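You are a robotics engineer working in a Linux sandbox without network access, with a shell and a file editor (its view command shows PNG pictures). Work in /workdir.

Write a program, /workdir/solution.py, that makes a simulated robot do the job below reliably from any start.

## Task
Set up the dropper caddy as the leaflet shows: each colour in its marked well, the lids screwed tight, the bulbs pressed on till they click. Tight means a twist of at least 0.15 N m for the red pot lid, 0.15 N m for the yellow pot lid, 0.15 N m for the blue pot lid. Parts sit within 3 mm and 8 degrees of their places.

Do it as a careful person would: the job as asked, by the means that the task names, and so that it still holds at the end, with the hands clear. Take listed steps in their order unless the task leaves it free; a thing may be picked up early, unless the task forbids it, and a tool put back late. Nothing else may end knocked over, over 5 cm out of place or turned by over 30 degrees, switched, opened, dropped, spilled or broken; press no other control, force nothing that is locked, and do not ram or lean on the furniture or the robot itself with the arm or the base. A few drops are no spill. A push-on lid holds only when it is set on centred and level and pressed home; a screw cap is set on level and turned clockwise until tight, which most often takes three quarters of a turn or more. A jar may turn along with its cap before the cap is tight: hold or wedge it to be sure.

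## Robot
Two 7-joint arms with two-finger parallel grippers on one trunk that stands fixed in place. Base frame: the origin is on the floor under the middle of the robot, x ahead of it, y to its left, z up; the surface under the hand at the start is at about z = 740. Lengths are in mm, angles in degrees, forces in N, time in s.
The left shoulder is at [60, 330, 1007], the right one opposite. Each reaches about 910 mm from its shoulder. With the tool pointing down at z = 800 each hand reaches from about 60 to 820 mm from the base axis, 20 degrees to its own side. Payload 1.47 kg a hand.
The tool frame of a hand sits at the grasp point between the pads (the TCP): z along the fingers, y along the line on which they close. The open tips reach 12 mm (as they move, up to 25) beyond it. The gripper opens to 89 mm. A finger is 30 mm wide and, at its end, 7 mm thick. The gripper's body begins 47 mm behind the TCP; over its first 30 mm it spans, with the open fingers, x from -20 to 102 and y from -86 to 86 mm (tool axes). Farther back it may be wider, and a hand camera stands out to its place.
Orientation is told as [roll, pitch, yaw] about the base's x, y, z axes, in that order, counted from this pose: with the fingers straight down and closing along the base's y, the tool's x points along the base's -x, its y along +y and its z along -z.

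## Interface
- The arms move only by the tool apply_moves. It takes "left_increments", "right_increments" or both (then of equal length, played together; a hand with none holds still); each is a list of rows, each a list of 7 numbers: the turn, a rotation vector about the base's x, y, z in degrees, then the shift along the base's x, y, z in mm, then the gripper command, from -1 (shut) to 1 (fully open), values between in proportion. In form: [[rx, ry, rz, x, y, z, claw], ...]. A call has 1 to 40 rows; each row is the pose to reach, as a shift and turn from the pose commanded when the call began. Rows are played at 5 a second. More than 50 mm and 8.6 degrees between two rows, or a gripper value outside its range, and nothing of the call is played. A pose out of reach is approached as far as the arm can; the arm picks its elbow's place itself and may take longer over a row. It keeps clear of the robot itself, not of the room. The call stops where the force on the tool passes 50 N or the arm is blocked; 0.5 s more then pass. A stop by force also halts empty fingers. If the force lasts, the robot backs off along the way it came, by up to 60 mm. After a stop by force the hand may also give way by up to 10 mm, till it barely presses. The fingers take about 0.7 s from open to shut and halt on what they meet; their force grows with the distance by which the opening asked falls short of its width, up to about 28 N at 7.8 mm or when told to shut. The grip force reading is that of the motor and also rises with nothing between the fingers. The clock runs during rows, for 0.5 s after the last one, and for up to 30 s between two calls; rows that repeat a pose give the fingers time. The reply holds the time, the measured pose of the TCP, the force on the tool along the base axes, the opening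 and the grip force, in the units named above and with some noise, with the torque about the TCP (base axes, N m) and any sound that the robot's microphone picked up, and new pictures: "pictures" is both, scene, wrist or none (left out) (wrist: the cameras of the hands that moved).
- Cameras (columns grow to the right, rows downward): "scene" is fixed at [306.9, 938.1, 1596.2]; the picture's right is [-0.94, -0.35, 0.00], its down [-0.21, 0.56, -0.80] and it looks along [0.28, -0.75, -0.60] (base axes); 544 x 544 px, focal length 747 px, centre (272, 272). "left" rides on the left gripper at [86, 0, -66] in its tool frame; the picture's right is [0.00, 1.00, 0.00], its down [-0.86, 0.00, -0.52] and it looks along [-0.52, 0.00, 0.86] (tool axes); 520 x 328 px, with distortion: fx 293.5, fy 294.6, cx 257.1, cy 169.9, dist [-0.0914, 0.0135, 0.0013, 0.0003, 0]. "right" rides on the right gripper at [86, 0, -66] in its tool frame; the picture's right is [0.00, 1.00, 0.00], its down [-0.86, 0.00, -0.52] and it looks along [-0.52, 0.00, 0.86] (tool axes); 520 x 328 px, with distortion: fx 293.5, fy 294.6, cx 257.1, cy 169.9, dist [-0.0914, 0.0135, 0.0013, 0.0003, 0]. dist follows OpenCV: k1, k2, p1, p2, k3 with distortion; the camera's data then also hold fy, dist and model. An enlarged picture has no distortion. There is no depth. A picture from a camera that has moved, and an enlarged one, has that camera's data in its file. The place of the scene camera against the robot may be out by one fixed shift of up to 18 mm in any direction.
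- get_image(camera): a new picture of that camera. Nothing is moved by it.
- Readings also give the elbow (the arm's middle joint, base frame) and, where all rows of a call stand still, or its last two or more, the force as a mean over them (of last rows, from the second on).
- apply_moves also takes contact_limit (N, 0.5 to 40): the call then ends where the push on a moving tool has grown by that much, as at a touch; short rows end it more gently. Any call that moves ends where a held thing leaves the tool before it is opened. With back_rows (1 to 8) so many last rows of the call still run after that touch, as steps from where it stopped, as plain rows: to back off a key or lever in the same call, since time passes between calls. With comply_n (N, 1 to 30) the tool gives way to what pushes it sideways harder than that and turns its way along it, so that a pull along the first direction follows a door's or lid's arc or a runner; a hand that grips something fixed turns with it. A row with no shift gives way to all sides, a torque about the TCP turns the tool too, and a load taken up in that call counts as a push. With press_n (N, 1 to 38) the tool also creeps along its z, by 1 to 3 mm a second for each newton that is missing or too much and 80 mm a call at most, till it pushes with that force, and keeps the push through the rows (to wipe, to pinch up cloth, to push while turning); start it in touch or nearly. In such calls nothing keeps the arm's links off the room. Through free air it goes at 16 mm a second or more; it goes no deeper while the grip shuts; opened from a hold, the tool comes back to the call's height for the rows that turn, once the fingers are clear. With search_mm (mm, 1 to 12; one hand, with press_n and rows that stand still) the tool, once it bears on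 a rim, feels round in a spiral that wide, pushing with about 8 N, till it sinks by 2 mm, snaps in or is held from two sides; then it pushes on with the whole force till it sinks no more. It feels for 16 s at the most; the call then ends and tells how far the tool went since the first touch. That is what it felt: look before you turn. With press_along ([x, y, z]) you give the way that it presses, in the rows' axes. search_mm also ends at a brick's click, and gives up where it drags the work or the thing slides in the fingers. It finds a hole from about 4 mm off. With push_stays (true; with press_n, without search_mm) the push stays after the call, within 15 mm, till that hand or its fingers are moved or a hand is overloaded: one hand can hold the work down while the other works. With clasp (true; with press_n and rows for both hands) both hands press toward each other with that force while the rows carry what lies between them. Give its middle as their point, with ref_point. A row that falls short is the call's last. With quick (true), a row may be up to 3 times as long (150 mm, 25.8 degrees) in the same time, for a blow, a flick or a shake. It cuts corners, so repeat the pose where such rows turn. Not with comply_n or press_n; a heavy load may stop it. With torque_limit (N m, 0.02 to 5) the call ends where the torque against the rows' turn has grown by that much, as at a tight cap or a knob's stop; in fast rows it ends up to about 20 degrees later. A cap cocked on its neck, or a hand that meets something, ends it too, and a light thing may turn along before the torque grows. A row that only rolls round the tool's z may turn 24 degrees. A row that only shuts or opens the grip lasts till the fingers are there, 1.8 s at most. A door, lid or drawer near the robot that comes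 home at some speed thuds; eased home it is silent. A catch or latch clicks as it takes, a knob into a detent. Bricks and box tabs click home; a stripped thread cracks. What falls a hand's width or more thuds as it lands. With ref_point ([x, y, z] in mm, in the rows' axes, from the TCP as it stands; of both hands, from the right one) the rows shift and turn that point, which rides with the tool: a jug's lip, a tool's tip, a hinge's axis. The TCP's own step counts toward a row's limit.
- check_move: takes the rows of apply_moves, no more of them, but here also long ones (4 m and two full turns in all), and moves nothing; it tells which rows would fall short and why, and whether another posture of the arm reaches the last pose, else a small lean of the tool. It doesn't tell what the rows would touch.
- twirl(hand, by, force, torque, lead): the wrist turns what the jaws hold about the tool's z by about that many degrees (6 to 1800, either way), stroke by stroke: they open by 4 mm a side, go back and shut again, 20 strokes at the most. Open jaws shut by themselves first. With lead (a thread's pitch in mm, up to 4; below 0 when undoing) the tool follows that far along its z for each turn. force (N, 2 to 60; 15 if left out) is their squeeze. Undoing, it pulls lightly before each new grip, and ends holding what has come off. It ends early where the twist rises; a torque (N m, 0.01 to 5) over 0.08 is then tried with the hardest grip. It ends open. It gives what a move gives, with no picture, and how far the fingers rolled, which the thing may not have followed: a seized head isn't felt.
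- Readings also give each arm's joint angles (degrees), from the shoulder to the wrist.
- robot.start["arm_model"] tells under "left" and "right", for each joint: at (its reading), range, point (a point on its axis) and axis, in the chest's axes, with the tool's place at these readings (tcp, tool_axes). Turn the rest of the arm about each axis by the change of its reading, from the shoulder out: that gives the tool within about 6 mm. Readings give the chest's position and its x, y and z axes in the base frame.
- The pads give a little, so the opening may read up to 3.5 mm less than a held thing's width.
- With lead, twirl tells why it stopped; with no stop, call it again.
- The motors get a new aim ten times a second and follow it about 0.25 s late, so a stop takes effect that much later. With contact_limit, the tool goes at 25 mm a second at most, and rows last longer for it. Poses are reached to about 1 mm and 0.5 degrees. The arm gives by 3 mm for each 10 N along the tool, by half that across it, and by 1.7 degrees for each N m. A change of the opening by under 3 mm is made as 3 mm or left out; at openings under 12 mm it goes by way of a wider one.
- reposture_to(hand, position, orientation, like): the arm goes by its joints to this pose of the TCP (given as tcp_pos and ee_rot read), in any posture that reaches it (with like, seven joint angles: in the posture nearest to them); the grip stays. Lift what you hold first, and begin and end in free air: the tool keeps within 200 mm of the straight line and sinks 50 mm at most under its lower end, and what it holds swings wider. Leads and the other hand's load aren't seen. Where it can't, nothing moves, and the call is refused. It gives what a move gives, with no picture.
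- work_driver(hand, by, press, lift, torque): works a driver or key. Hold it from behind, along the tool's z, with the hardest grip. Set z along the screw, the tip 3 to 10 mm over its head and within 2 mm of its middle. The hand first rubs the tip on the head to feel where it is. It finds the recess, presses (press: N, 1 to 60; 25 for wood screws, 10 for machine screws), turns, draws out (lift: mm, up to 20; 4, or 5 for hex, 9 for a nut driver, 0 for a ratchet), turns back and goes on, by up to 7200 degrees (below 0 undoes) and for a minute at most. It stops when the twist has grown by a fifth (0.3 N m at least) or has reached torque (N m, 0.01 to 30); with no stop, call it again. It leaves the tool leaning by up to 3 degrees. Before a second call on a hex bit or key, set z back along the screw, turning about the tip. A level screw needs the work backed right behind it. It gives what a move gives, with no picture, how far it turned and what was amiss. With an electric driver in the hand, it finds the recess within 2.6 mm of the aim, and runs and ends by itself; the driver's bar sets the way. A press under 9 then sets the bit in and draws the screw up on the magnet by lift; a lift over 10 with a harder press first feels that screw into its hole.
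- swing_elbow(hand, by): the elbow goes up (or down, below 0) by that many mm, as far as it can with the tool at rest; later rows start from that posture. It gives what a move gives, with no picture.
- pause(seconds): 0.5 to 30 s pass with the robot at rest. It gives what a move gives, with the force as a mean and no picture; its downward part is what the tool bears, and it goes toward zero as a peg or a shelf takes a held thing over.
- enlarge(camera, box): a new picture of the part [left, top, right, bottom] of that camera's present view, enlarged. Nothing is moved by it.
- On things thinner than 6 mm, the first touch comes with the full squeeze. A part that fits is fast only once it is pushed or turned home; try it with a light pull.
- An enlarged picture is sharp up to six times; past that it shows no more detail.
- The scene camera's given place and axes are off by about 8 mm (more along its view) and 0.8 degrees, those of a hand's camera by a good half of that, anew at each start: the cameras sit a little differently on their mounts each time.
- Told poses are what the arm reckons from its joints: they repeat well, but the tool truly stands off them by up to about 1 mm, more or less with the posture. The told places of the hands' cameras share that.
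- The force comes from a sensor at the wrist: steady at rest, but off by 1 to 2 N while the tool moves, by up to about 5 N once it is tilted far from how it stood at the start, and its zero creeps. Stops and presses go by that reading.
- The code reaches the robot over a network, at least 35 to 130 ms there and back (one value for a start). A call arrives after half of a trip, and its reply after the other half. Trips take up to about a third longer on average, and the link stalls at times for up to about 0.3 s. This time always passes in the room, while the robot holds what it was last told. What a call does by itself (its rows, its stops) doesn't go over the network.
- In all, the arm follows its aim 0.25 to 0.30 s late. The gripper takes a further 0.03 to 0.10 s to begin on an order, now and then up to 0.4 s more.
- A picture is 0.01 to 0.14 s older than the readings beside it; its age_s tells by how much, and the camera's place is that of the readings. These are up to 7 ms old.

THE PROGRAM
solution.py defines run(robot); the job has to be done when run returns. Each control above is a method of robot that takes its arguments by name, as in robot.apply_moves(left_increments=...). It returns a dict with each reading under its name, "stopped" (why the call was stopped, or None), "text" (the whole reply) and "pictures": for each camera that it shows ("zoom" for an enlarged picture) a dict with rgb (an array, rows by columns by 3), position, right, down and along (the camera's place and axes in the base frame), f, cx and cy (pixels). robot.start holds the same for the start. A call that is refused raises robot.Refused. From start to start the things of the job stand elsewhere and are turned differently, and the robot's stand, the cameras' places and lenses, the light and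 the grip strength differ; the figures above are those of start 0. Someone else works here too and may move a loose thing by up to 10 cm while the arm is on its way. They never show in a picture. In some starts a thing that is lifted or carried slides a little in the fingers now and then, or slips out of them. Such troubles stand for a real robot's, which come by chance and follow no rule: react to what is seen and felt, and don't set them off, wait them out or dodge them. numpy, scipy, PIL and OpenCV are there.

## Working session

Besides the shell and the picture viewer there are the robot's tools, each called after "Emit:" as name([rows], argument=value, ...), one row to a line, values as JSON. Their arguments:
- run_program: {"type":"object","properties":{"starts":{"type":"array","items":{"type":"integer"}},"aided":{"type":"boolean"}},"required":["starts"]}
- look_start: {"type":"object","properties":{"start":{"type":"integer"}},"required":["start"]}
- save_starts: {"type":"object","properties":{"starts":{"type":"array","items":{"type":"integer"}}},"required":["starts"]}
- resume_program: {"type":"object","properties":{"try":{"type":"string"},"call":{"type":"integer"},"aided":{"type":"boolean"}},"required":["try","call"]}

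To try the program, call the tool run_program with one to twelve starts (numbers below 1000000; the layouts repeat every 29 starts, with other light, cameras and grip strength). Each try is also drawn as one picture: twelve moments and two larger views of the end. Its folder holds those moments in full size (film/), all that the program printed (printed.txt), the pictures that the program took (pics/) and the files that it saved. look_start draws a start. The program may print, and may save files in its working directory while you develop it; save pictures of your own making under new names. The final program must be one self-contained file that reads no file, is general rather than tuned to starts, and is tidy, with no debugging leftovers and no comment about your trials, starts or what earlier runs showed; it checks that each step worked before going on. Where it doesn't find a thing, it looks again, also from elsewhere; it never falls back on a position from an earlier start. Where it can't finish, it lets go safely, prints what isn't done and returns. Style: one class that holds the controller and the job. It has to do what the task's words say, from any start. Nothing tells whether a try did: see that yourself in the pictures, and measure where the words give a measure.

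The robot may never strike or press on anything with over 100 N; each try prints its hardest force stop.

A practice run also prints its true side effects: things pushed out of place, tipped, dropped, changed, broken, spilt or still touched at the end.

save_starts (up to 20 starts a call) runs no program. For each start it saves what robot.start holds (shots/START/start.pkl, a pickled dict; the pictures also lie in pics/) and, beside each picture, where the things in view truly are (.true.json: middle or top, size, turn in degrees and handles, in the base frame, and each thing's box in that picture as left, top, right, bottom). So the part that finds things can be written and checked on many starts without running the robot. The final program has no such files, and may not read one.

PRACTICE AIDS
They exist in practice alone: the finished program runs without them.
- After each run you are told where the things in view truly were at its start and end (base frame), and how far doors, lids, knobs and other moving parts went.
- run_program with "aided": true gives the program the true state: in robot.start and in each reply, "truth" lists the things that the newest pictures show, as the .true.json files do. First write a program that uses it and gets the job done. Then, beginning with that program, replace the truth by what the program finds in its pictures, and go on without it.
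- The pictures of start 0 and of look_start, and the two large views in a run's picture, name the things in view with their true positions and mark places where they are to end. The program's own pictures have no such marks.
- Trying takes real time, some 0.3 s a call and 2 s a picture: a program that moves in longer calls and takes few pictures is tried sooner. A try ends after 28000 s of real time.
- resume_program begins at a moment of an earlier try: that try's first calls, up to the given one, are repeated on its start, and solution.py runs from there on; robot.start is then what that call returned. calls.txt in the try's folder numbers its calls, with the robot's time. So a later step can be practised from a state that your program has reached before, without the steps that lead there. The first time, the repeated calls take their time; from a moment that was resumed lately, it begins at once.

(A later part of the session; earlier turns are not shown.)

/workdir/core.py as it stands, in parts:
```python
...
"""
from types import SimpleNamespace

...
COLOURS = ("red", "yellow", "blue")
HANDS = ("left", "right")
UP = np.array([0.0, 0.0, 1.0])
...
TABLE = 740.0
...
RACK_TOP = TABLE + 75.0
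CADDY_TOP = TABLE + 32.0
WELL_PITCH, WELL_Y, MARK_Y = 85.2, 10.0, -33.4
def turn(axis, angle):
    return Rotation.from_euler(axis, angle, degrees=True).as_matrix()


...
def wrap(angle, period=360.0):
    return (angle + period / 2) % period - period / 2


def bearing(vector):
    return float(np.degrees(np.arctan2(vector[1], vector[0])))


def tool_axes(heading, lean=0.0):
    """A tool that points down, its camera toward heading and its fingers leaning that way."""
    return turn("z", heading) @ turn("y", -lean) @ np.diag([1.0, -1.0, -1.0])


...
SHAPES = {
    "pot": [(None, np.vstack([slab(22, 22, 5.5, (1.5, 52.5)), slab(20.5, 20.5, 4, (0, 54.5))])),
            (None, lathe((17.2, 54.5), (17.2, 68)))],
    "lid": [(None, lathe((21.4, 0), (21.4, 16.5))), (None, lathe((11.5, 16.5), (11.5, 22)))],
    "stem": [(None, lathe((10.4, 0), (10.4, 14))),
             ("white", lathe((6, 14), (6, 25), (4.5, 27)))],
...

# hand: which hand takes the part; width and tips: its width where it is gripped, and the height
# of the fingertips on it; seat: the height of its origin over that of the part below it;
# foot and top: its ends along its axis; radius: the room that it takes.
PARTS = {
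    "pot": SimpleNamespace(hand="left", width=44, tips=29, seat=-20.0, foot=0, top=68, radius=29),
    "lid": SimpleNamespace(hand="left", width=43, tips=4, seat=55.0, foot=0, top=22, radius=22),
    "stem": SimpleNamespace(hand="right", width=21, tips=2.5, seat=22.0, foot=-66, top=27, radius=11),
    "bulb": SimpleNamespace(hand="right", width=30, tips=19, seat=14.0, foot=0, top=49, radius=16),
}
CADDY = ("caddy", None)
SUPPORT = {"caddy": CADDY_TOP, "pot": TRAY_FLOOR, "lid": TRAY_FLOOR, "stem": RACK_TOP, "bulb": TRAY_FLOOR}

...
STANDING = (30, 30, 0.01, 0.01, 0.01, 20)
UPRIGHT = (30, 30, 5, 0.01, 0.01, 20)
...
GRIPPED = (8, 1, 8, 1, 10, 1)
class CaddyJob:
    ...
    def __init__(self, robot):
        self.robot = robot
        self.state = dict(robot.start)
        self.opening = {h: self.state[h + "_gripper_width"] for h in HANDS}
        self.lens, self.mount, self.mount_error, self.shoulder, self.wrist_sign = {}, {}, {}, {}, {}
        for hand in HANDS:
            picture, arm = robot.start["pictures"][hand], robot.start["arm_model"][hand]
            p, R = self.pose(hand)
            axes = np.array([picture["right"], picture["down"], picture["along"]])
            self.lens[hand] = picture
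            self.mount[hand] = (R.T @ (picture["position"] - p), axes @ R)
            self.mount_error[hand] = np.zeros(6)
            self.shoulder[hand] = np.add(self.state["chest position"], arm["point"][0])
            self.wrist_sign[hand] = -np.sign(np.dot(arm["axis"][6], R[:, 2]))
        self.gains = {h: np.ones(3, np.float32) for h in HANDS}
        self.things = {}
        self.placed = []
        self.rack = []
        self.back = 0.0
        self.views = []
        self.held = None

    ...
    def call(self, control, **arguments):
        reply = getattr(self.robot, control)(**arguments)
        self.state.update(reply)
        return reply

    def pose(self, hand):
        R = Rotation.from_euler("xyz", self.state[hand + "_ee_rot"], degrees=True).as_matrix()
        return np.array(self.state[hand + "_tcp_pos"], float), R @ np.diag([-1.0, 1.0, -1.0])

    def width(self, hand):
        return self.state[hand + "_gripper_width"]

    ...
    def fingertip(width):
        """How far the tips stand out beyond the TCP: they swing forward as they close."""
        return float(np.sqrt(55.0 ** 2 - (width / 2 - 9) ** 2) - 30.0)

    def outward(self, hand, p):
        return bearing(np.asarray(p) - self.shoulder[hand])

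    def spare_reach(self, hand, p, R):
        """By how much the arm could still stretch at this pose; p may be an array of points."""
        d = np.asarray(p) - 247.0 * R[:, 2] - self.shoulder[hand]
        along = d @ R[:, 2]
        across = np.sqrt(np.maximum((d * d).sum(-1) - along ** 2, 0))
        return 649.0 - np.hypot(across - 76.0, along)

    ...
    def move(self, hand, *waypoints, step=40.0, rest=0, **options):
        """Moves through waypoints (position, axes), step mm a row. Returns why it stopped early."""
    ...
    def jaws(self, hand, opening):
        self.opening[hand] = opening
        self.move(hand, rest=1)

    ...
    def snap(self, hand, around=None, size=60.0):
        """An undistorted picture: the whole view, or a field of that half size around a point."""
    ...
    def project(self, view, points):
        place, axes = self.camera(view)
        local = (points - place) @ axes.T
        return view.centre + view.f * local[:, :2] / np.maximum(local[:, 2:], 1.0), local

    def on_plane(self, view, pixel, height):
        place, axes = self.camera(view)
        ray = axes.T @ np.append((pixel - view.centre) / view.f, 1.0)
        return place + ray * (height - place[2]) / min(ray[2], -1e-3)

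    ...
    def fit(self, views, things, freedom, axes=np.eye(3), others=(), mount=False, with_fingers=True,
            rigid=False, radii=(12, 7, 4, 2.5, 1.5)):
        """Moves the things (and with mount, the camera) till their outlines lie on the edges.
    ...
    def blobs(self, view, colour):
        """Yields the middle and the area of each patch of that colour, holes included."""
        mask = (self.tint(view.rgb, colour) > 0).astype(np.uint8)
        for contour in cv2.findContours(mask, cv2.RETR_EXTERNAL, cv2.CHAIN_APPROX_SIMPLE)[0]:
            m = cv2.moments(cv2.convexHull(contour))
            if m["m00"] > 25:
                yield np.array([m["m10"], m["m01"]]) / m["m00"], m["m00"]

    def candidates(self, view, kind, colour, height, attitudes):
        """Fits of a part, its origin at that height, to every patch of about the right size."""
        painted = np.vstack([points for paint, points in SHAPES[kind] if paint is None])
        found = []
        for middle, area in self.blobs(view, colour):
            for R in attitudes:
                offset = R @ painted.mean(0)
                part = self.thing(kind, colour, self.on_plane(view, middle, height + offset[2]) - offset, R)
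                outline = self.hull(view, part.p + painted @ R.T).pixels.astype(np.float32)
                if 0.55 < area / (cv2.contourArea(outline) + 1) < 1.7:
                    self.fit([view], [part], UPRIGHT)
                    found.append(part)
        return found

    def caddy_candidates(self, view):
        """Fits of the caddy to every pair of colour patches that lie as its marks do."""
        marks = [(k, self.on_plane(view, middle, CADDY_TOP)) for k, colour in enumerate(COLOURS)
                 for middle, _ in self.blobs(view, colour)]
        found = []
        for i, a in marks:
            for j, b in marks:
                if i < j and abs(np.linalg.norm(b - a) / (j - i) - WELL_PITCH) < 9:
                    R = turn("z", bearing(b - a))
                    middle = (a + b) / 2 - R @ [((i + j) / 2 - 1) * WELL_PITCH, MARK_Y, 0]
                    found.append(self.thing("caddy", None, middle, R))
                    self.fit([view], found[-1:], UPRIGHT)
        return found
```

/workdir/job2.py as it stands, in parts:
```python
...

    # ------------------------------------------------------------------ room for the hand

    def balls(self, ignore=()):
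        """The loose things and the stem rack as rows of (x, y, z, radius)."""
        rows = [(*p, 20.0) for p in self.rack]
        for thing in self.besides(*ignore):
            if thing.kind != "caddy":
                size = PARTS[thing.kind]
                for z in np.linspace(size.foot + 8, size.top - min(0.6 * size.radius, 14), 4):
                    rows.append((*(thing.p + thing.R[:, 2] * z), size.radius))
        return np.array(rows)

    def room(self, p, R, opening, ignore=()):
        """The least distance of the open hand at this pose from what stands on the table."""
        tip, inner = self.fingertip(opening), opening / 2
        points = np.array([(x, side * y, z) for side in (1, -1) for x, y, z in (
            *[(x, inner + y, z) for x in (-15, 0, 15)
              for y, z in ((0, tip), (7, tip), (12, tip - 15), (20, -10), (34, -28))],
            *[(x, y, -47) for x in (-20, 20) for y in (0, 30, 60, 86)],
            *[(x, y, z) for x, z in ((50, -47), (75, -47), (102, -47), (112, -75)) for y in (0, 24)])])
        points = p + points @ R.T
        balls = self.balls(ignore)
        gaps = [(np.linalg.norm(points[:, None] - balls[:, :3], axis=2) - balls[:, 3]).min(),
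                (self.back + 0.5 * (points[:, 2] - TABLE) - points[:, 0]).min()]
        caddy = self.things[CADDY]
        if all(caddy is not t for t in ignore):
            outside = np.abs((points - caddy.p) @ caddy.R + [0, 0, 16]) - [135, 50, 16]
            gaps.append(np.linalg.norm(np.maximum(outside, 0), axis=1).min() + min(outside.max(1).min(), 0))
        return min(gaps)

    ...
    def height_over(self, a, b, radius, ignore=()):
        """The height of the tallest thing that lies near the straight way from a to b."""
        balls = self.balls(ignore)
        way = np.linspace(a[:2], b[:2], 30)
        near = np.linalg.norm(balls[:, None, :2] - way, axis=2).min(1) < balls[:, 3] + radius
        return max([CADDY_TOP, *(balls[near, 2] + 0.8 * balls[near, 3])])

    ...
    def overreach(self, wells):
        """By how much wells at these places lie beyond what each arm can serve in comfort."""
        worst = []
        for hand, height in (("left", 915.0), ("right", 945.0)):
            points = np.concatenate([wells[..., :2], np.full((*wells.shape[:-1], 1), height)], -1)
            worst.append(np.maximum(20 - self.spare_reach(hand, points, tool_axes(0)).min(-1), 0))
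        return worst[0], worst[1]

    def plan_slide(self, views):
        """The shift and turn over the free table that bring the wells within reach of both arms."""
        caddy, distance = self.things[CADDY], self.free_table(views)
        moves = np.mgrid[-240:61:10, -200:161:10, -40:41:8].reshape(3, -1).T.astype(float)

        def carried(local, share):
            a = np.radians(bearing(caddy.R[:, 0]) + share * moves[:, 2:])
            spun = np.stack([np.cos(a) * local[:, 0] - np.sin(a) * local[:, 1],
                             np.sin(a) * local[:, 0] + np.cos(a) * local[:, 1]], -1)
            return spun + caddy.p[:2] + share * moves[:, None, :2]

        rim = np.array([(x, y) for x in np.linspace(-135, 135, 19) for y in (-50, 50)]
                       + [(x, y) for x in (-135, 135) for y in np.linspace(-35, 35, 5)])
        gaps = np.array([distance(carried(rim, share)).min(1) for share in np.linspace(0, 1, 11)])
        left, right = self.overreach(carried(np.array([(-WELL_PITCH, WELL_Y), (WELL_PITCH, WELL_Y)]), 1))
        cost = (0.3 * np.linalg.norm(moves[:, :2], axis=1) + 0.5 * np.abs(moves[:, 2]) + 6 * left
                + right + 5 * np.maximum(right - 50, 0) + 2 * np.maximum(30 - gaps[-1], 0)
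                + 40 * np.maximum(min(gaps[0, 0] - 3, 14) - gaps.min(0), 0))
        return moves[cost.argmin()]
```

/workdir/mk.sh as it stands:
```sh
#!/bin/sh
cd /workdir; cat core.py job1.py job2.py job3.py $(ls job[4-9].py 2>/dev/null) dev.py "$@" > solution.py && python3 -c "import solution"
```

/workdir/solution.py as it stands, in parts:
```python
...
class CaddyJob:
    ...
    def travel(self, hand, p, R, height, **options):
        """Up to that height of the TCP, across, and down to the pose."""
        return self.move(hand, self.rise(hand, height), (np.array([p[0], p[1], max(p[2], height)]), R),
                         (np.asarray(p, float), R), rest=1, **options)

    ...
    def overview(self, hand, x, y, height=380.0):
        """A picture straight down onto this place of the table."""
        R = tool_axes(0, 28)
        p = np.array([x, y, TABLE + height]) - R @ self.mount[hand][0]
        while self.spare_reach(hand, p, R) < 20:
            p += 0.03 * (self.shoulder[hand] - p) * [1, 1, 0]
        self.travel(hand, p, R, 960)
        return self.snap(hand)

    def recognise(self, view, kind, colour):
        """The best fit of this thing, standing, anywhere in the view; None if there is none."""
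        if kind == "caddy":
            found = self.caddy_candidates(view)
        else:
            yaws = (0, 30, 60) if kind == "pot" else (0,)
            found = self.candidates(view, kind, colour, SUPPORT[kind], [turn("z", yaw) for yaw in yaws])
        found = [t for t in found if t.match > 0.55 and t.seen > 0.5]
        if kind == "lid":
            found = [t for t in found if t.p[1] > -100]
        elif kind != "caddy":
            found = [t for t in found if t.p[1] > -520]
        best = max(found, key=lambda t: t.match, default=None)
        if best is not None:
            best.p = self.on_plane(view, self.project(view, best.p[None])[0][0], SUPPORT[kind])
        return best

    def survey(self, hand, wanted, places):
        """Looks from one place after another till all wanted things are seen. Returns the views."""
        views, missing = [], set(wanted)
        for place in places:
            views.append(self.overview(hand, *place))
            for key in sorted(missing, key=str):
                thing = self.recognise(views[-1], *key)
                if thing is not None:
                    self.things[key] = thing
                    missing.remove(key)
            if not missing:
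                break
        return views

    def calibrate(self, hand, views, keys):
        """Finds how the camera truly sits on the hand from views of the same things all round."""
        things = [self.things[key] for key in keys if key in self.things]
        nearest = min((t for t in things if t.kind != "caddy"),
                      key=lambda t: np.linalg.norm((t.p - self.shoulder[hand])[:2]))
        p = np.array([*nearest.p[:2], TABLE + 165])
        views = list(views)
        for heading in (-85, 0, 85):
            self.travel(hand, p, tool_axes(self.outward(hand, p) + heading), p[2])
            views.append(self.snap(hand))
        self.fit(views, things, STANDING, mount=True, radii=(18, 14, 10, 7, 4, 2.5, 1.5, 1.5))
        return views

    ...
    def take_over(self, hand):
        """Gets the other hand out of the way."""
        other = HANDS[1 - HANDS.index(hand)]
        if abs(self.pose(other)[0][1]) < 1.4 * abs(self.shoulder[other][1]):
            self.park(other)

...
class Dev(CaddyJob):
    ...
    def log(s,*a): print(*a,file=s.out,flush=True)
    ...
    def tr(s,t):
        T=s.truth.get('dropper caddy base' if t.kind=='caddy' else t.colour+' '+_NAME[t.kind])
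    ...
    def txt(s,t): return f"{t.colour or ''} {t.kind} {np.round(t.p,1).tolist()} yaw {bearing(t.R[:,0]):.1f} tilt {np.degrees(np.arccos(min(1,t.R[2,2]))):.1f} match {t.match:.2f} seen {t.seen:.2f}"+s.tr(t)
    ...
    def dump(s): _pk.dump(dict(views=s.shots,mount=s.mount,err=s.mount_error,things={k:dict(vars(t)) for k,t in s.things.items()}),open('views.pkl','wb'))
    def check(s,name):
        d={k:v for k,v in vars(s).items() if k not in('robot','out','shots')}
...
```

View /workdir/v/a.png

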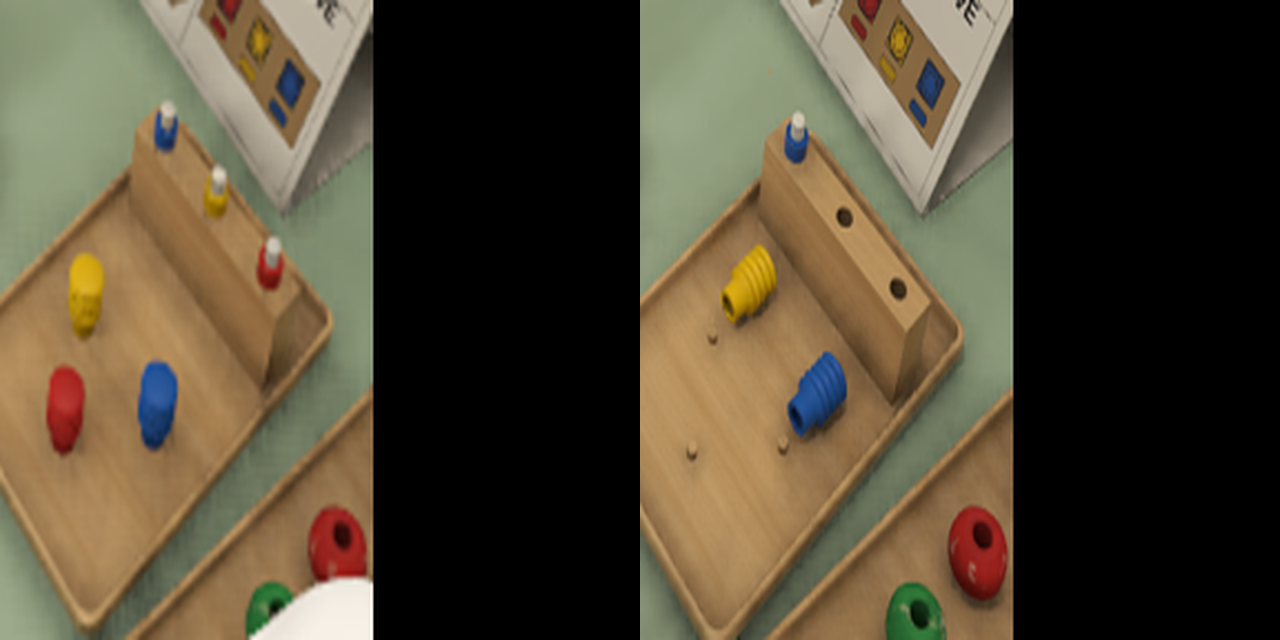

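```bash
cd /workdir
python3 - <<'E'
s=open('core.py').read()
s=s.replace('''# hand: which hand takes the part; width and tips: its width where it is gripped, and the height
# of the fingertips on it; seat: the height of its origin over that of the part below it;
# foot and top: its ends along its axis; radius: the room that it takes.
''','''# hand: which hand takes the part; width and tips: its width where it is gripped, and the height
# of the fingertips on it; seat: the height of its origin over that of the part below it; mouth:
# how far over its seat it first meets that part; foot and top: its ends along its axis;
# radius: the room that it takes.
''')
a=s.index('PARTS = {'); b=s.index('CADDY = (')
s=s[:a]+'''PARTS = {
    "pot": Record(hand="left", width=44, tips=29, seat=-20, mouth=20, foot=0, top=68, radius=29),
    "lid": Record(hand="left", width=43, tips=4, seat=55, mouth=13, foot=0, top=22, radius=22),
    "stem": Record(hand="right", width=21, tips=2.5, seat=22, mouth=66, foot=-66, top=27, radius=11),
    "bulb": Record(hand="right", width=30, tips=19, seat=14, mouth=13, foot=0, top=49, radius=16),
}
'''+s[b:]
s=s.replace('from types import SimpleNamespace','from types import SimpleNamespace as Record').replace('SimpleNamespace(','Record(')
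s=s.replace('''SUPPORT = {''','''LOOKOUTS = {"left": [(610, 280), (580, 40), (500, 380), (700, 300), (450, 130)],
            "right": [(630, -190), (580, 0), (500, -300), (700, -250), (450, -100)]}
SUPPORT = {''')
s=s.replace('''        self.things = {}
''','''        self.aim = {h: self.pose(h)[0] for h in HANDS}
        self.things = {}
        self.astray = set()
''')
s=s.replace('''        self.state.update(reply)
        return reply
''','''        self.state.update(reply)
        if self.held:
            p, R = self.pose(self.held.hand)
            self.held.part.p, self.held.part.R = p + R @ self.held.offset, R @ self.held.axes
        return reply
''')
s=s.replace('''        p, R = self.pose(hand)
        for first in range(0, len(poses), 40):
''','''        p, R = self.pose(hand)
        if waypoints:
            p += np.clip(self.aim[hand] - p, -0.5, 0.5)
            self.aim[hand] = poses[-1][0]
        for first in range(0, len(poses), 40):
''')
a=s.index('    def caddy_candidates')
s=s[:a]+'''    def caddy_candidates(self, view):
        """Fits of the caddy to every pair of colour patches that lie as its marks or its pots do."""
        anchors = []
        for k, colour in enumerate(COLOURS):
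            for y, z in [(MARK_Y, 0)] + [(WELL_Y - 4, 30)] * (("pot", colour) in self.placed):
                anchors += [(np.array([(k - 1) * WELL_PITCH, y, z]), self.on_plane(view, middle, CADDY_TOP + z))
                            for middle, _ in self.blobs(view, colour)]
        found = []
        for (i, a), (j, b) in combinations(anchors, 2):
            if i[0] < j[0] and abs(np.linalg.norm(b - a) / np.linalg.norm(j - i) - 1) < 0.11:
                R = turn("z", bearing(b - a) - bearing(j - i))
                caddy = self.thing(*CADDY, (a + b) / 2 - R @ (i + j) / 2, R)
                self.fit([view], [caddy], UPRIGHT, others=self.riders(caddy), radii=(18, 12, 7, 4, 2.5, 1.5))
                found.append(caddy)
        return found

    def riders(self, caddy):
        """The parts in the caddy as they would stand if it stood like this."""
        old = self.things.get(CADDY, caddy)
        spin = caddy.R @ old.R.T
        return [self.thing(*key, caddy.p + spin @ (self.things[key].p - old.p), spin @ self.things[key].R)
                for key in self.placed]
'''
s=s.replace('from types import','from itertools import combinations\nfrom types import')
open('core.py','w').write(s)
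E
cat > job1.py <<'E'

    # ------------------------------------------------------------------ finding things

    def rise(self, hand, height):
        p, R = self.pose(hand)
        return np.array([p[0], p[1], max(p[2], height)]), R

    def travel(self, hand, p, R, height, **options):
        """Up to that height of the TCP, across, and down to the pose."""
        return self.move(hand, self.rise(hand, height), (np.array([p[0], p[1], max(p[2], height)]), R),
                         (np.asarray(p, float), R), rest=1, **options)

    def park(self, hand):
        p = np.array([370.0, 1.5 * self.shoulder[hand][1], 1010.0])
        if np.linalg.norm(self.pose(hand)[0] - p) > 30:
            self.travel(hand, p, tool_axes(0), 980)

    def take_over(self, hand):
        """Gets the other hand out of the way."""
        self.park(HANDS[1 - HANDS.index(hand)])

    def overview(self, hand, x, y, height=380.0):
        """A picture straight down onto this place of the table."""
        R = tool_axes(0, 28)
        p = np.array([x, y, TABLE + height]) - R @ self.mount[hand][0]
        while self.spare_reach(hand, p, R) < 20:
            p += 0.03 * (self.shoulder[hand] - p) * [1, 1, 0]
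        self.travel(hand, p, R, 1010 if self.held else 960)
        return self.snap(hand)

    def recognise(self, view, kind, colour):
        """The best fit of this thing, standing, anywhere in the view; None if there is none."""
        if kind == "caddy":
            found = self.caddy_candidates(view)
        else:
            yaws = (0, 30, 60) if kind == "pot" else (0,)
            found = self.candidates(view, kind, colour, SUPPORT[kind], [turn("z", yaw) for yaw in yaws])
            found = [t for t in found if t.p[1] > (-250 if kind == "lid" else -520)
                     and all(np.linalg.norm((t.p - u.p)[:2]) > 30 for u in self.stack(colour))]
        best = max((t for t in found if t.match > 0.55 and t.seen > 0.5), key=lambda t: t.match, default=None)
        if best is not None:
            best.p = self.on_plane(view, self.project(view, best.p[None])[0][0], SUPPORT[kind])
        return best

    def note(self, found):
        """Takes a thing's new pose. The rack goes with the stems, and the caddy's parts with it."""
        key = found.kind, found.colour
        if key == CADDY:
            for rider in self.riders(found):
                self.note(rider)
        known = self.things.setdefault(key, found)
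        known.p, known.R = found.p, found.R
        self.astray.discard(key)
        if found.kind == "stem" and key not in self.placed and abs(found.p[2] - RACK_TOP) < 3:
            self.rack[found.colour] = [found.p - 22 * UP, found.p - 55 * UP]

    def survey(self, hand, wanted, places):
        """Looks from one place after another till all wanted things are seen. Returns the views."""
        views, missing = [], set(wanted)
        for place in places:
            views.append(self.overview(hand, *place))
            for key in sorted(missing, key=str):
                found = self.recognise(views[-1], *key)
                if found is not None:
                    self.note(found)
                    missing.remove(key)
            if not missing:
                break
        self.astray |= missing
        return views

    def calibrate(self, hand, views, keys):
        """Finds how the camera truly sits on the hand from views of the same things all round."""
        things = [self.things[key] for key in keys if key not in self.astray]
        if not things:
            raise RuntimeError(f"the {hand} hand's camera finds none of the parts")
        nearest = min(things, key=lambda t: np.linalg.norm((t.p - self.shoulder[hand])[:2])
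                      + 1000 * (t.kind == "caddy"))
        p = np.array([*nearest.p[:2], TABLE + 165])
        views = list(views)
        for heading in (-85, 0, 85):
            self.travel(hand, p, tool_axes(self.outward(hand, p) + heading), p[2])
            views.append(self.snap(hand))
        self.fit(views, things, STANDING, mount=True, radii=(18, 14, 10, 7, 4, 2.5, 1.5, 1.5))

    def get_acquainted(self):
        """Each hand finds its parts and the caddy; the leaflet stands behind them all."""
        for hand in HANDS[::-1]:
            self.take_over(hand)
            keys = [CADDY] + [(kind, c) for kind in PARTS for c in COLOURS if PARTS[kind].hand == hand]
            views = self.survey(hand, keys, LOOKOUTS[hand])
            if hand == "left" and CADDY in self.things:
                views.append(self.overview(hand, *self.things[CADDY].p[:2] - [70, 0]))
            self.calibrate(hand, views, keys)
            self.views += views
        if CADDY in self.astray and not self.look_for("left", CADDY):
            raise RuntimeError("the caddy isn't to be found")
        caddy = self.things[CADDY]
        self.back = max([t.p[0] + 65 for t in self.things.values() if t.kind in ("pot", "lid")]
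                        + list((caddy.p + SHAPES["caddy"][0][1] @ caddy.R.T)[:, 0]))

    def look_for(self, hand, key):
        """Searches round where the thing was last seen, then the whole table."""
        places = LOOKOUTS[hand] + LOOKOUTS[HANDS[1 - HANDS.index(hand)]][:2]
        if key in self.things:
            places = list(self.things[key].p[:2] + [(0, 0), (-110, 0), (0, 120), (0, -120)]) + places
        view = self.survey(hand, [key], places)[-1]
        self.views.append(view)
        if key in self.astray:
            return False
        for other, thing in list(self.things.items()):
            loose = other not in self.placed and not (self.held and thing is self.held.part)
            if other != key and loose and self.spot(view, other) is None:
                found = self.recognise(view, *other)
                if found is not None and np.linalg.norm(found.p - thing.p) < 130:
                    self.note(found)
        return True
E
cat > job2a.py <<'E'

    def stack(self, colour):
        return [self.things[key] for key in self.placed if key[1] == colour]

    def seat(self, kind, colour):
        """Where the origin of this part belongs."""
        below = list(PARTS).index(kind) - 1
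        if below >= 0:
            return self.things[list(PARTS)[below], colour].p + UP * PARTS[kind].seat
        caddy = self.things[CADDY]
        return caddy.p + caddy.R @ [(COLOURS.index(colour) - 1) * WELL_PITCH, WELL_Y, PARTS[kind].seat]

    def besides(self, *things):
        return [t for key, t in self.things.items()
                if all(t is not u for u in things) and key not in self.astray]

    def spot(self, view, key, within=12.0):
        """Brings the thing's pose up to date and tells how far it was off; None if it isn't there."""
        old = self.things[key]
        new = self.thing(*key, old.p, old.R)
        self.fit([view], [new], STANDING, others=self.besides(old))
        off = np.linalg.norm(new.p - old.p)
        if new.match < 0.55 or new.seen < 0.1 or off > within:
            return None
        self.note(new)
        return off
E
python3 - <<'E'
s=open('job2.py').read()
s=open('job2a.py').read()+s[s.index('\n    # ------------------------------------------------------------------ room for the hand'):]
s=s.replace("rows = [(*p, 20.0) for p in self.rack]","rows = [(*p, 20.0) for points in self.rack.values() for p in points]")
s=s.replace("        return np.array(rows)\n","        return np.array(rows).reshape(-1, 4)\n").replace("- balls[:, 3]).min(),","- balls[:, 3]).min(initial=99),")
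s=s.replace('''        left, right = self.overreach(carried(np.array([(-WELL_PITCH, WELL_Y), (WELL_PITCH, WELL_Y)]), 1))
''','''        wells = carried(np.array([(-WELL_PITCH, WELL_Y), (WELL_PITCH, WELL_Y)]), 1)
        left, right = self.overreach(wells)
''').replace('''+ 2 * np.maximum(30 - gaps[-1], 0)
''','''+ 2 * np.maximum(30 - gaps[-1], 0)
                + np.maximum(wells[..., 0].max(1) + 55 - self.back, 0)
''')
open('job2.py','w').write(s)
s=open('core.py').read().replace("self.rack = []","self.rack = {}"); open('core.py','w').write(s)
E
rm job2a.py
cat > job3.py <<'E'

    def slide_caddy(self, shift, angle):
        """Takes the wall between two wells and slides the caddy over the table."""
        caddy, opening, wall = self.things[CADDY], 68.0, 39.4

        def grip(side, heading, lean, shift=np.zeros(3), angle=0.0):
            R = tool_axes(bearing(caddy.R[:, 0]) + angle + heading, lean)
            tip = caddy.p + shift + turn("z", angle) @ caddy.R @ [side * WELL_PITCH / 2, WELL_Y, -11]
            return tip - R[:, 2] * self.fingertip(wall), R

        hand, *way = max(
            ((h, s, a, lean) for h in HANDS for s in (-1, 1) for a in (-90, 90) for lean in (0, 12, 24)),
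            key=lambda o: self.merit(o[0], *grip(*o[1:]), opening, [caddy]) - 0.3 * o[3]
            + self.merit(o[0], *grip(*o[1:], shift, angle), opening, [caddy]) + 10 * (o[0] == "left"))
        self.take_over(hand)
        self.opening[hand] = opening
        if self.approach(hand, CADDY, lambda: grip(*way)):
            self.jaws(hand, 0)
            if abs(self.width(hand) - wall) < 4:
                self.move(hand, grip(*way, shift, angle), step=10, rest=1)
                self.note(self.thing(*CADDY, caddy.p + shift, turn("z", angle) @ caddy.R))
            self.let_go(hand, opening)
            if self.spot(self.snap(hand), CADDY) is not None:
                return
        self.look_for(hand, CADDY)

    def fetch_caddy(self):
        """Slides the caddy to where both hands can work on all its wells."""
        for _ in range(4):
            x, y, angle = self.plan_slide(self.views)
            if CADDY in self.astray or np.hypot(x, y) + 2 * abs(angle) < 15:
                return
            self.slide_caddy(np.array([x, y, 0]), angle)

    # ------------------------------------------------------------------ taking parts

    def approach(self, hand, key, grip):
        """Brings the open hand round the thing; grip() gives the pose for where it now is."""
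        size = 200.0 if key == CADDY else 60.0
        p, R = grip()
        self.travel(hand, p + UP * 55, R, max(self.height_over(self.pose(hand)[0], p, 70) + 45, p[2] + 55))
        if self.spot(self.snap(hand, p, size), key) is None:
            return False
        p, R = grip()
        touched = self.move(hand, (p + UP * 45, R), (p, R), step=5, rest=1, contact_limit=5)
        if touched or self.spot(self.snap(hand, p, size), key, within=6) is None:
            self.move(hand, self.rise(hand, p[2] + 55))
            return False
        if np.linalg.norm(grip()[0] - self.pose(hand)[0]) > 1.5:
            self.move(hand, grip(), rest=1)
        return True

    def let_go(self, hand, opening):
        self.held = None
        self.jaws(hand, opening)
        self.move(hand, self.rise(hand, self.pose(hand)[0][2] + 60), step=20, rest=1)

    def grip_pose(self, kind, origin, heading, lean):
        """The pose of the tool that holds a part upright with its origin there."""
        size, R, back = PARTS[kind], tool_axes(heading, lean), 0.35 * lean
        height = size.tips + (15 - back) * np.sin(np.radians(lean))
        return origin + UP * height - R @ [-back, 0, self.fingertip(size.width)], R

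    def best_heading(self, kind, origin, axes, lean, ignore):
        """The merit and the heading of the best grip pose; a pot is held by its flats."""
        size = PARTS[kind]
        headings = (bearing(axes[:, 0]) + np.arange(0, 360, 90) if kind == "pot"
                    else self.outward(size.hand, origin) + np.arange(-120, 121, 15))
        return max((self.merit(size.hand, *self.grip_pose(kind, origin, h, lean), size.width + 22,
                               ignore, size.mouth + 40), h) for h in headings)

    def seat_heading(self, part, lean):
        caddy = self.things[CADDY]
        return self.best_heading(part.kind, self.seat(part.kind, part.colour), caddy.R, lean,
                                 [part, caddy, *self.stack(part.colour)])

    def plan_grip(self, part):
        """The lean and the heading with which to take the part, so that it can also be put in place."""
        plans = []
        for lean in (0, 10, 20, 30):
            merit, heading = self.best_heading(part.kind, part.p, part.R, lean, [part])
            plans.append((merit + self.seat_heading(part, lean)[0] - 0.8 * lean, lean, heading))
        return max(plans)[1:]

    def pick(self, part):
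        """Takes the part and draws it off its stand. A bulb is squeezed only once it is off its peg."""
        key, size = (part.kind, part.colour), PARTS[part.kind]
        hand, yaw = size.hand, bearing(part.R[:, 0])
        lean, heading = self.plan_grip(part)
        self.opening[hand] = size.width + 22

        def grip():
            spun = wrap(bearing(part.R[:, 0]) - yaw, 90) if part.kind == "pot" else 0
            return self.grip_pose(part.kind, part.p, heading + spun, lean)

        if not self.approach(hand, key, grip):
            return False
        self.jaws(hand, 26 if part.kind == "bulb" else 0)
        p, R = self.pose(hand)
        offset = R.T @ (part.p - p) * [1, 0, 1]
        self.held = Record(part=part, hand=hand, lean=lean, offset=offset, axes=R.T @ turn("z", self.heading(R)),
                           source=(p, R))
        if abs(self.width(hand) - size.width) > 5:
            self.let_go(hand, size.width + 22)
            return False
        self.held.look = self.in_hand(self.snap(hand, p + R[:, 2] * 25, 45))
        if part.kind == "bulb":
            self.move(hand, (p + UP * 16, R), step=3)
            self.jaws(hand, 0)
        return True

    def holding(self):
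        size = PARTS[self.held.part.kind]
        return 0.55 * size.width < self.width(self.held.hand) < size.width + 12

    def in_hand(self, view):
        """The held part's pose in the tool's axes as this view shows it. A bulb is flattened."""
        held, part = self.held, self.held.part
        flat = np.diag([1, min(view.width / 30.4, 1) if part.kind == "bulb" else 1, 1])
        seen = self.thing(part.kind, part.colour, view.p + view.R @ held.offset, view.R @ flat @ held.axes)
        self.fit([view], [seen], GRIPPED, axes=view.R, with_fingers=False, others=self.stack(part.colour))
        axis = view.R.T @ seen.R[:, 2]
        return Record(offset=view.R.T @ (seen.p - view.p), pitch=np.degrees(np.arctan2(axis[0], -axis[2])),
                      match=seen.match)

    # ------------------------------------------------------------------ putting parts in place

    def over_seat(self, heading, lift):
        """The pose of the tool that holds the part upright, that high over its seat."""
        held, part = self.held, self.held.part
        R = tool_axes(heading, held.lean)
        R = Rotation.align_vectors([UP], [R @ held.axes[:, 2]])[0].as_matrix() @ R
        if part.kind == "pot":
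            R = turn("z", wrap(bearing(self.things[CADDY].R[:, 0]) - bearing(R @ held.axes[:, 0]), 90)) @ R
        return self.seat(part.kind, part.colour) + UP * lift - R @ held.offset, R

    def carry(self, p, R):
        """Carries the held part low over whatever is in the way. False if it is lost."""
        hand, part = self.held.hand, self.held.part
        floor = self.height_over(part.p, p, 45, [part])
        height = floor + 12 - PARTS[part.kind].foot + self.pose(hand)[0][2] - part.p[2]
        self.travel(hand, p, R, height, step=25)
        return self.holding()

    def line_up(self):
        """Brings the held part just over its seat. Returns the heading; None if that fails."""
        hand, part = self.held.hand, self.held.part
        mouth = PARTS[part.kind].mouth
        for _ in range(4):
            heading = self.seat_heading(part, self.held.lean)[1]
            if not self.carry(*self.over_seat(heading, mouth + 36)):
                return None
            view = self.snap(hand)
            if self.spot(view, CADDY) is None:
                if not self.look_for(hand, CADDY):
                    return None
                continue
            view = self.snap(hand, part.p + UP * (PARTS[part.kind].foot / 2 - 10), 55)
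            if part.kind in ("lid", "bulb"):
                below = self.stack(part.colour)[-1]
                self.spot(view, (below.kind, below.colour), within=3)
            self.check_hold(view)
            if not self.move(hand, self.over_seat(heading, mouth + 30), self.over_seat(heading, mouth + 4),
                             step=5, rest=1, contact_limit=4):
                view = self.snap(hand)
                if self.spot(view, CADDY, within=3) is not None:
                    self.check_hold(view)
                    return heading
        return None

    def check_hold(self, view):
        look = self.in_hand(view)
        self.log('   hold', np.round(look.offset - self.held.look.offset, 1), round(look.pitch - self.held.look.pitch, 1), round(look.match, 2), round(self.held.look.match, 2), self.txt(self.held.part))

    def lift(self):
        """How high the held part is over its seat."""
        part = self.held.part
        return part.p[2] - self.seat(part.kind, part.colour)[2]

    def insert(self, heading):
        """Lowers the part till it touches, and feels for the opening if that is too early."""
        hand, kind = self.held.hand, self.held.part.kind
        enough = {"pot": 3, "lid": 6.5, "stem": 3, "bulb": 3}[kind]
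        self.move(hand, self.over_seat(heading, -4), step=4, contact_limit=4)
        for options in ({"press_n": 10 if kind == "bulb" else 6}, {"press_n": 10, "search_mm": 5}):
            if self.holding() and self.lift() > enough:
                self.move(hand, rest=5, press_along=[0, 0, -1], **options)
        return self.holding() and self.lift() <= enough

    def click(self):
        """Presses the bulb harder and harder till it is heard to snap on."""
        for force in (22, 27, 32):
            self.move("right", rest=5, press_n=force, press_along=[0, 0, -1])
            if "snap" in self.state["text"]:
                return True
        return False

    def install(self, kind, colour):
        """One attempt to get this part into its place."""
        key, size = (kind, colour), PARTS[kind]
        hand = size.hand
        self.take_over(hand)
        if any(k in self.astray and not self.look_for(hand, k) for k in (CADDY, key)):
            return False
        part = self.things[key]
        if not self.pick(part):
            self.astray.add(key)
            return False
        heading = self.line_up()
        done = heading is not None and self.insert(heading)
        self.log('INSERT', key, done, self.txt(part))
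        if not done:
            raise RuntimeError("lost")
        if kind == "lid":
            done = self.screw(colour)
        elif kind == "bulb":
            done = self.click()
        self.let_go(hand, size.width + 18)
        part.p, part.R = self.seat(kind, colour), turn("z", bearing(part.R[:, 0]))
        self.placed.append(key)
        self.log('DONE', key, done, self.spot(self.snap(hand, part.p + UP * size.top / 2), key, within=3))
        return done

    def work(self):
        self.get_acquainted()
        self.fetch_caddy()
        for kind in PARTS:
            self.check(kind)
            for colour in COLOURS:
                if not any(self.install(kind, colour) for _ in range(3)):
                    raise RuntimeError("failed")
        for hand in HANDS:
            self.park(hand)
E
cat > job4.py <<'E'

    def swing_range(self, p, ignore):
        """The widest run of headings that the upright left hand can sweep at this point."""
        headings = self.outward("left", p) + np.arange(-120, 121, 10)
        free = [self.room(p, tool_axes(h), 60, ignore) > 4 for h in headings]
        runs = [(b - a, a, b) for a in range(len(free)) for b in range(a, len(free)) if all(free[a:b + 1])]
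        _, first, last = max(runs, default=(0, 0, 0))
        return headings[first], headings[last]

    def twist(self, angle, step, **options):
        """Turns the left hand clockwise. Returns how far it got and whether it was stopped."""
        before = self.heading(self.pose("left")[1])
        rows = [[0, 0, -a, 0, 0, 0, -1] for a in np.linspace(0, angle, int(np.ceil(abs(angle) / step)) + 1)[1:]]
        stopped = self.call("apply_moves", left_increments=rows + rows[-1:], **options)["stopped"]
        return wrap(before - self.heading(self.pose("left")[1])), bool(stopped)

    def screw(self, colour):
        """Turns the lid, stroke by stroke, till it holds against the hand at rest."""
        lid, pot = self.things["lid", colour], self.things["pot", colour]
        p = pot.p + UP * (61.5 + self.fingertip(43))
        low, high = self.swing_range(p, [lid, pot])
        left = 0 if self.held.lean else (self.heading(self.pose("left")[1]) - low + 30) % 360 - 30
        self.held = None
        total, snug = 0.0, False
        for _ in range(40):
            if left < 10:
                self.jaws("left", 60)
                left = min(high - low, 60 if snug else 360)
                self.move("left", (p + UP * 2, tool_axes(low + left)))
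                self.move("left", (p, tool_axes(low + left)), rest=1)
                self.jaws("left", 0)
            if snug:
                left -= self.twist(2.5, 2.5)[0]
                if self.state["left_ft_torque"][2] > 0.26:
                    return True
            else:
                step = 6 if total < 440 else 3
                turned, snug = self.twist(min(left, 150 if total < 300 else 460 - total if total < 440 else 110), step,
                                          press_n=4, torque_limit=0.12)
                total, left = total + turned, left - turned
                self.log('  total', round(total), self.tr(lid), self.tr(pot))
        return False
E
cat > e9.py <<'E'

def run(robot):
    j=Dev(robot)
    try: j.work()
    except RuntimeError as e:
        print('GAVE UP',e); j.log('GAVE UP',e)
        if j.held:
            h=j.held.hand; j.snap(h); j.call('pause',seconds=2); j.overview(h,*j.pose(h)[0][:2]); j.log('END',j.txt(j.held.part))
    finally: j.dump()
E
sed -i 's/self.fit(\[view\], \[part\], UPRIGHT)/self.fit([view], [part], UPRIGHT)/' core.py
./mk.sh e9.py; python3 -m pyflakes solution.py 2>/dev/null | head
```

```text
(no output)
```

Emit:
run_program(starts=[1,2,3,4], aided=true)

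```text
start 1: the program ran to its end; ended at 562 s after 313 calls; force stops 0; side effects: none; picture: runs/014_start1/film.png
truly, at the start (base frame, mm): dropper caddy base middle [589.0, 36.0, 756.0], turned -18.0 degrees; red dye pot middle [582.0, 356.0, 779.0], turned -88.0 degrees; red dropper stem middle [718.0, -289.0, 796.0], turned -100.0 degrees; yellow dye pot middle [672.0, 353.0, 779.0], turned -98.0 degrees; yellow dropper stem middle [729.0, -228.0, 796.0], turned -100.0 degrees; blue dye pot middle [492.0, 360.0, 779.0], turned -89.0 degrees; blue dropper stem middle [740.0, -167.0, 796.0], turned -100.0 degrees; red pot lid middle [669.0, 265.0, 756.0], turned -92.0 degrees; red dropper bulb middle [555.0, -197.0, 769.0], turned -100.0 degrees; yellow pot lid middle [489.0, 272.0, 756.0], turned -92.0 degrees; yellow dropper bulb middle [627.0, -164.0, 769.0], turned -100.0 degrees; blue pot lid middle [579.0, 268.0, 756.0], turned -92.0 degrees; blue dropper bulb middle [612.0, -253.0, 769.0], turned -100.0 degrees; dropper tray middle [644.0, -213.0, 777.0], turned -100.0 degrees; pot tray middle [581.0, 313.0, 750.0], turned -92.0 degrees; yellow dough bead middle [569.0, -413.0, 762.0], turned -82.0 degrees
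truly, at the end (base frame, mm): dropper caddy base middle [458.0, 8.0, 756.0], turned -15.0 degrees; red dye pot middle [379.0, 40.0, 786.0], turned -105.0 degrees; red dropper stem middle [380.0, 40.0, 809.0], turned 6.0 degrees; yellow dye pot middle [461.0, 18.0, 786.0], turned -105.0 degrees; yellow dropper stem middle [461.0, 18.0, 809.0], turned -8.0 degrees; blue dye pot middle [543.0, -4.0, 786.0], turned -105.0 degrees; blue dropper stem middle [544.0, -4.0, 809.0], turned -64.0 degrees; red pot lid middle [379.0, 40.0, 818.0], turned 84.0 degrees; red dropper bulb middle [380.0, 40.0, 867.0], turned -65.0 degrees; yellow pot lid middle [461.0, 18.0, 818.0], turned 59.0 degrees; yellow dropper bulb middle [461.0, 18.0, 867.0], turned -76.0 degrees; blue pot lid middle [543.0, -4.0, 818.0], turned 60.0 degrees; blue dropper bulb middle [544.0, -4.0, 867.0], turned -74.0 degrees; blue dough bead middle [564.0, -496.0, 762.0], turned -129.0 degrees; yellow dough bead middle [569.0, -413.0, 762.0], turned -82.0 degrees; blue dough bead middle [643.0, -498.0, 762.0], turned 12.0 degrees
checkpoint pot 56
checkpoint lid 105
checkpoint stem 212
checkpoint bulb 258

start 2: the program ran to its end; ended at 94 s after 42 calls; force stops 0; side effects: caddy pot red is still touched; picture: runs/014_start2/film.png
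truly, at the start (base frame, mm): dropper caddy base middle [608.0, 89.0, 756.0], turned 176.0 degrees; red dye pot middle [553.0, 344.0, 779.0], turned -101.0 degrees; red dropper stem middle [665.0, -239.0, 796.0], turned -88.0 degrees; yellow dye pot middle [640.0, 321.0, 779.0], turned -111.0 degrees; yellow dropper stem middle [663.0, -177.0, 796.0], turned -88.0 degrees; blue dye pot middle [466.0, 368.0, 779.0], turned -102.0 degrees; blue dropper stem middle [661.0, -115.0, 796.0], turned -88.0 degrees; red pot lid middle [616.0, 236.0, 756.0], turned -105.0 degrees; red dropper bulb middle [487.0, -183.0, 769.0], turned -88.0 degrees; yellow pot lid middle [443.0, 283.0, 756.0], turned -105.0 degrees; yellow dropper bulb middle [551.0, -136.0, 769.0], turned -88.0 degrees; blue pot lid middle [530.0, 259.0, 756.0], turned -105.0 degrees; blue dropper bulb middle [554.0, -226.0, 769.0], turned -88.0 degrees; pot tray middle [541.0, 303.0, 750.0], turned -105.0 degrees; dropper tray middle [577.0, -180.0, 777.0], turned -88.0 degrees; yellow dough bead middle [518.0, -363.0, 762.0], turned -82.0 degrees
truly, at the end (base frame, mm): dropper caddy base middle [542.0, 61.0, 756.0], turned 176.0 degrees; red dye pot middle [594.0, 45.0, 993.0], turned -90.0 degrees; red dropper stem middle [665.0, -239.0, 796.0], turned -88.0 degrees; yellow dye pot middle [640.0, 321.0, 779.0], turned -111.0 degrees; yellow dropper stem middle [663.0, -177.0, 796.0], turned -88.0 degrees; blue dye pot middle [466.0, 368.0, 779.0], turned -102.0 degrees; blue dropper stem middle [661.0, -115.0, 796.0], turned -88.0 degrees; red pot lid middle [616.0, 236.0, 756.0], turned -105.0 degrees; red dropper bulb middle [487.0, -183.0, 769.0], turned -88.0 degrees; yellow pot lid middle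 [443.0, 283.0, 756.0], turned -105.0 degrees; yellow dropper bulb middle [551.0, -136.0, 769.0], turned -88.0 degrees; blue pot lid middle [530.0, 259.0, 756.0], turned -105.0 degrees; blue dropper bulb middle [554.0, -226.0, 769.0], turned -88.0 degrees; dropper tray middle [577.0, -180.0, 777.0], turned -88.0 degrees; pot tray middle [541.0, 303.0, 750.0], turned -105.0 degrees; dropper caddy leaflet middle [895.0, 158.0, 873.0], turned -90.0 degrees
checkpoint pot 24
GAVE UP lost

start 3: the program ran to its end; ended at 521 s after 292 calls; force stops 0; side effects: none; picture: runs/014_start3/film.png
truly, at the start (base frame, mm): dropper caddy base middle [494.0, 102.0, 756.0], turned -159.0 degrees; red dye pot middle [614.0, 377.0, 779.0], turned -90.0 degrees; red dropper stem middle [617.0, -174.0, 796.0], turned -89.0 degrees; yellow dye pot middle [704.0, 371.0, 779.0], turned -100.0 degrees; yellow dropper stem middle [616.0, -112.0, 796.0], turned -89.0 degrees; blue dye pot middle [524.0, 383.0, 779.0], turned -91.0 degrees; blue dropper stem middle [615.0, -50.0, 796.0], turned -89.0 degrees; red pot lid middle [698.0, 283.0, 756.0], turned -94.0 degrees; red dropper bulb middle [440.0, -116.0, 769.0], turned -89.0 degrees; yellow pot lid middle [518.0, 295.0, 756.0], turned -94.0 degrees; yellow dropper bulb middle [504.0, -70.0, 769.0], turned -89.0 degrees; blue pot lid middle [608.0, 289.0, 756.0], turned -94.0 degrees; blue dropper bulb middle [506.0, -160.0, 769.0], turned -89.0 degrees; dropper tray middle [530.0, -114.0, 777.0], turned -89.0 degrees; yellow dough bead middle [519.0, -313.0, 762.0], turned -82.0 degrees; pot tray middle [611.0, 334.0, 750.0], turned -94.0 degrees
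truly, at the end (base frame, mm): dropper caddy base middle [494.0, 103.0, 756.0], turned -160.0 degrees; red dye pot middle [577.0, 123.0, 786.0], turned -70.0 degrees; red dropper stem middle [577.0, 123.0, 809.0], turned -64.0 degrees; yellow dye pot middle [497.0, 94.0, 786.0], turned -70.0 degrees; yellow dropper stem middle [497.0, 94.0, 809.0], turned -67.0 degrees; blue dye pot middle [417.0, 64.0, 786.0], turned -70.0 degrees; blue dropper stem middle [418.0, 64.0, 809.0], turned -71.0 degrees; red pot lid middle [577.0, 123.0, 818.0], turned 98.0 degrees; red dropper bulb middle [577.0, 123.0, 867.0], turned -79.0 degrees; yellow pot lid middle [497.0, 94.0, 818.0], turned 62.0 degrees; yellow dropper bulb middle [497.0, 94.0, 867.0], turned -76.0 degrees; blue pot lid middle [417.0, 64.0, 818.0], turned 47.0 degrees; blue dropper bulb middle [418.0, 64.0, 867.0], turned -61.0 degrees; blue dough bead middle [514.0, -396.0, 762.0], turned -129.0 degrees; yellow dough bead middle [519.0, -313.0, 762.0], turned -82.0 degrees; blue dough bead middle [593.0, -398.0, 762.0], turned 12.0 degrees
checkpoint pot 24
checkpoint lid 69
checkpoint stem 188
checkpoint bulb 234

start 4: the program ran to its end; ended at 534 s after 287 calls; force stops 0; side effects: none; picture: runs/014_start4/film.png
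truly, at the start (base frame, mm): dropper caddy base middle [569.0, -73.0, 756.0], turned 153.0 degrees; red dye pot middle [618.0, 234.0, 779.0], turned -88.0 degrees; red dropper stem middle [764.0, -387.0, 796.0], turned -90.0 degrees; yellow dye pot middle [708.0, 230.0, 779.0], turned -98.0 degrees; yellow dropper stem middle [764.0, -325.0, 796.0], turned -90.0 degrees; blue dye pot middle [528.0, 237.0, 779.0], turned -89.0 degrees; blue dropper stem middle [764.0, -263.0, 796.0], turned -90.0 degrees; red pot lid middle [704.0, 142.0, 756.0], turned -92.0 degrees; red dropper bulb middle [588.0, -325.0, 769.0], turned -90.0 degrees; yellow pot lid middle [525.0, 149.0, 756.0], turned -92.0 degrees; yellow dropper bulb middle [653.0, -280.0, 769.0], turned -90.0 degrees; blue pot lid middle [614.0, 146.0, 756.0], turned -92.0 degrees; blue dropper bulb middle [653.0, -370.0, 769.0], turned -90.0 degrees; pot tray middle [616.0, 191.0, 750.0], turned -92.0 degrees; blue dough bead middle [565.0, -596.0, 762.0], turned -129.0 degrees; yellow dough bead middle [569.0, -513.0, 762.0], turned -82.0 degrees
truly, at the end (base frame, mm): dropper caddy base middle [500.0, -22.0, 756.0], turned 154.0 degrees; red dye pot middle [573.0, -69.0, 786.0], turned -117.0 degrees; red dropper stem middle [573.0, -68.0, 809.0], turned -13.0 degrees; yellow dye pot middle [496.0, -31.0, 786.0], turned -116.0 degrees; yellow dropper stem middle [496.0, -31.0, 809.0], turned -113.0 degrees; blue dye pot middle [420.0, 7.0, 786.0], turned -116.0 degrees; blue dropper stem middle [421.0, 8.0, 809.0], turned -53.0 degrees; red pot lid middle [573.0, -69.0, 818.0], turned 101.0 degrees; red dropper bulb middle [573.0, -69.0, 867.0], turned -64.0 degrees; yellow pot lid middle [496.0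, -31.0, 818.0], turned -52.0 degrees; yellow dropper bulb middle [496.0, -31.0, 867.0], turned -60.0 degrees; blue pot lid middle [420.0, 7.0, 818.0], turned 64.0 degrees; blue dropper bulb middle [421.0, 8.0, 867.0], turned -41.0 degrees; green dough bead middle [642.0, -515.0, 762.0], turned -176.0 degrees; bead tray middle [678.0, -555.0, 750.0], turned -90.0 degrees; red dough bead middle [715.0, -511.0, 762.0], turned 90.0 degrees
checkpoint pot 26
checkpoint lid 73
checkpoint stem 185
checkpoint bulb 231
```

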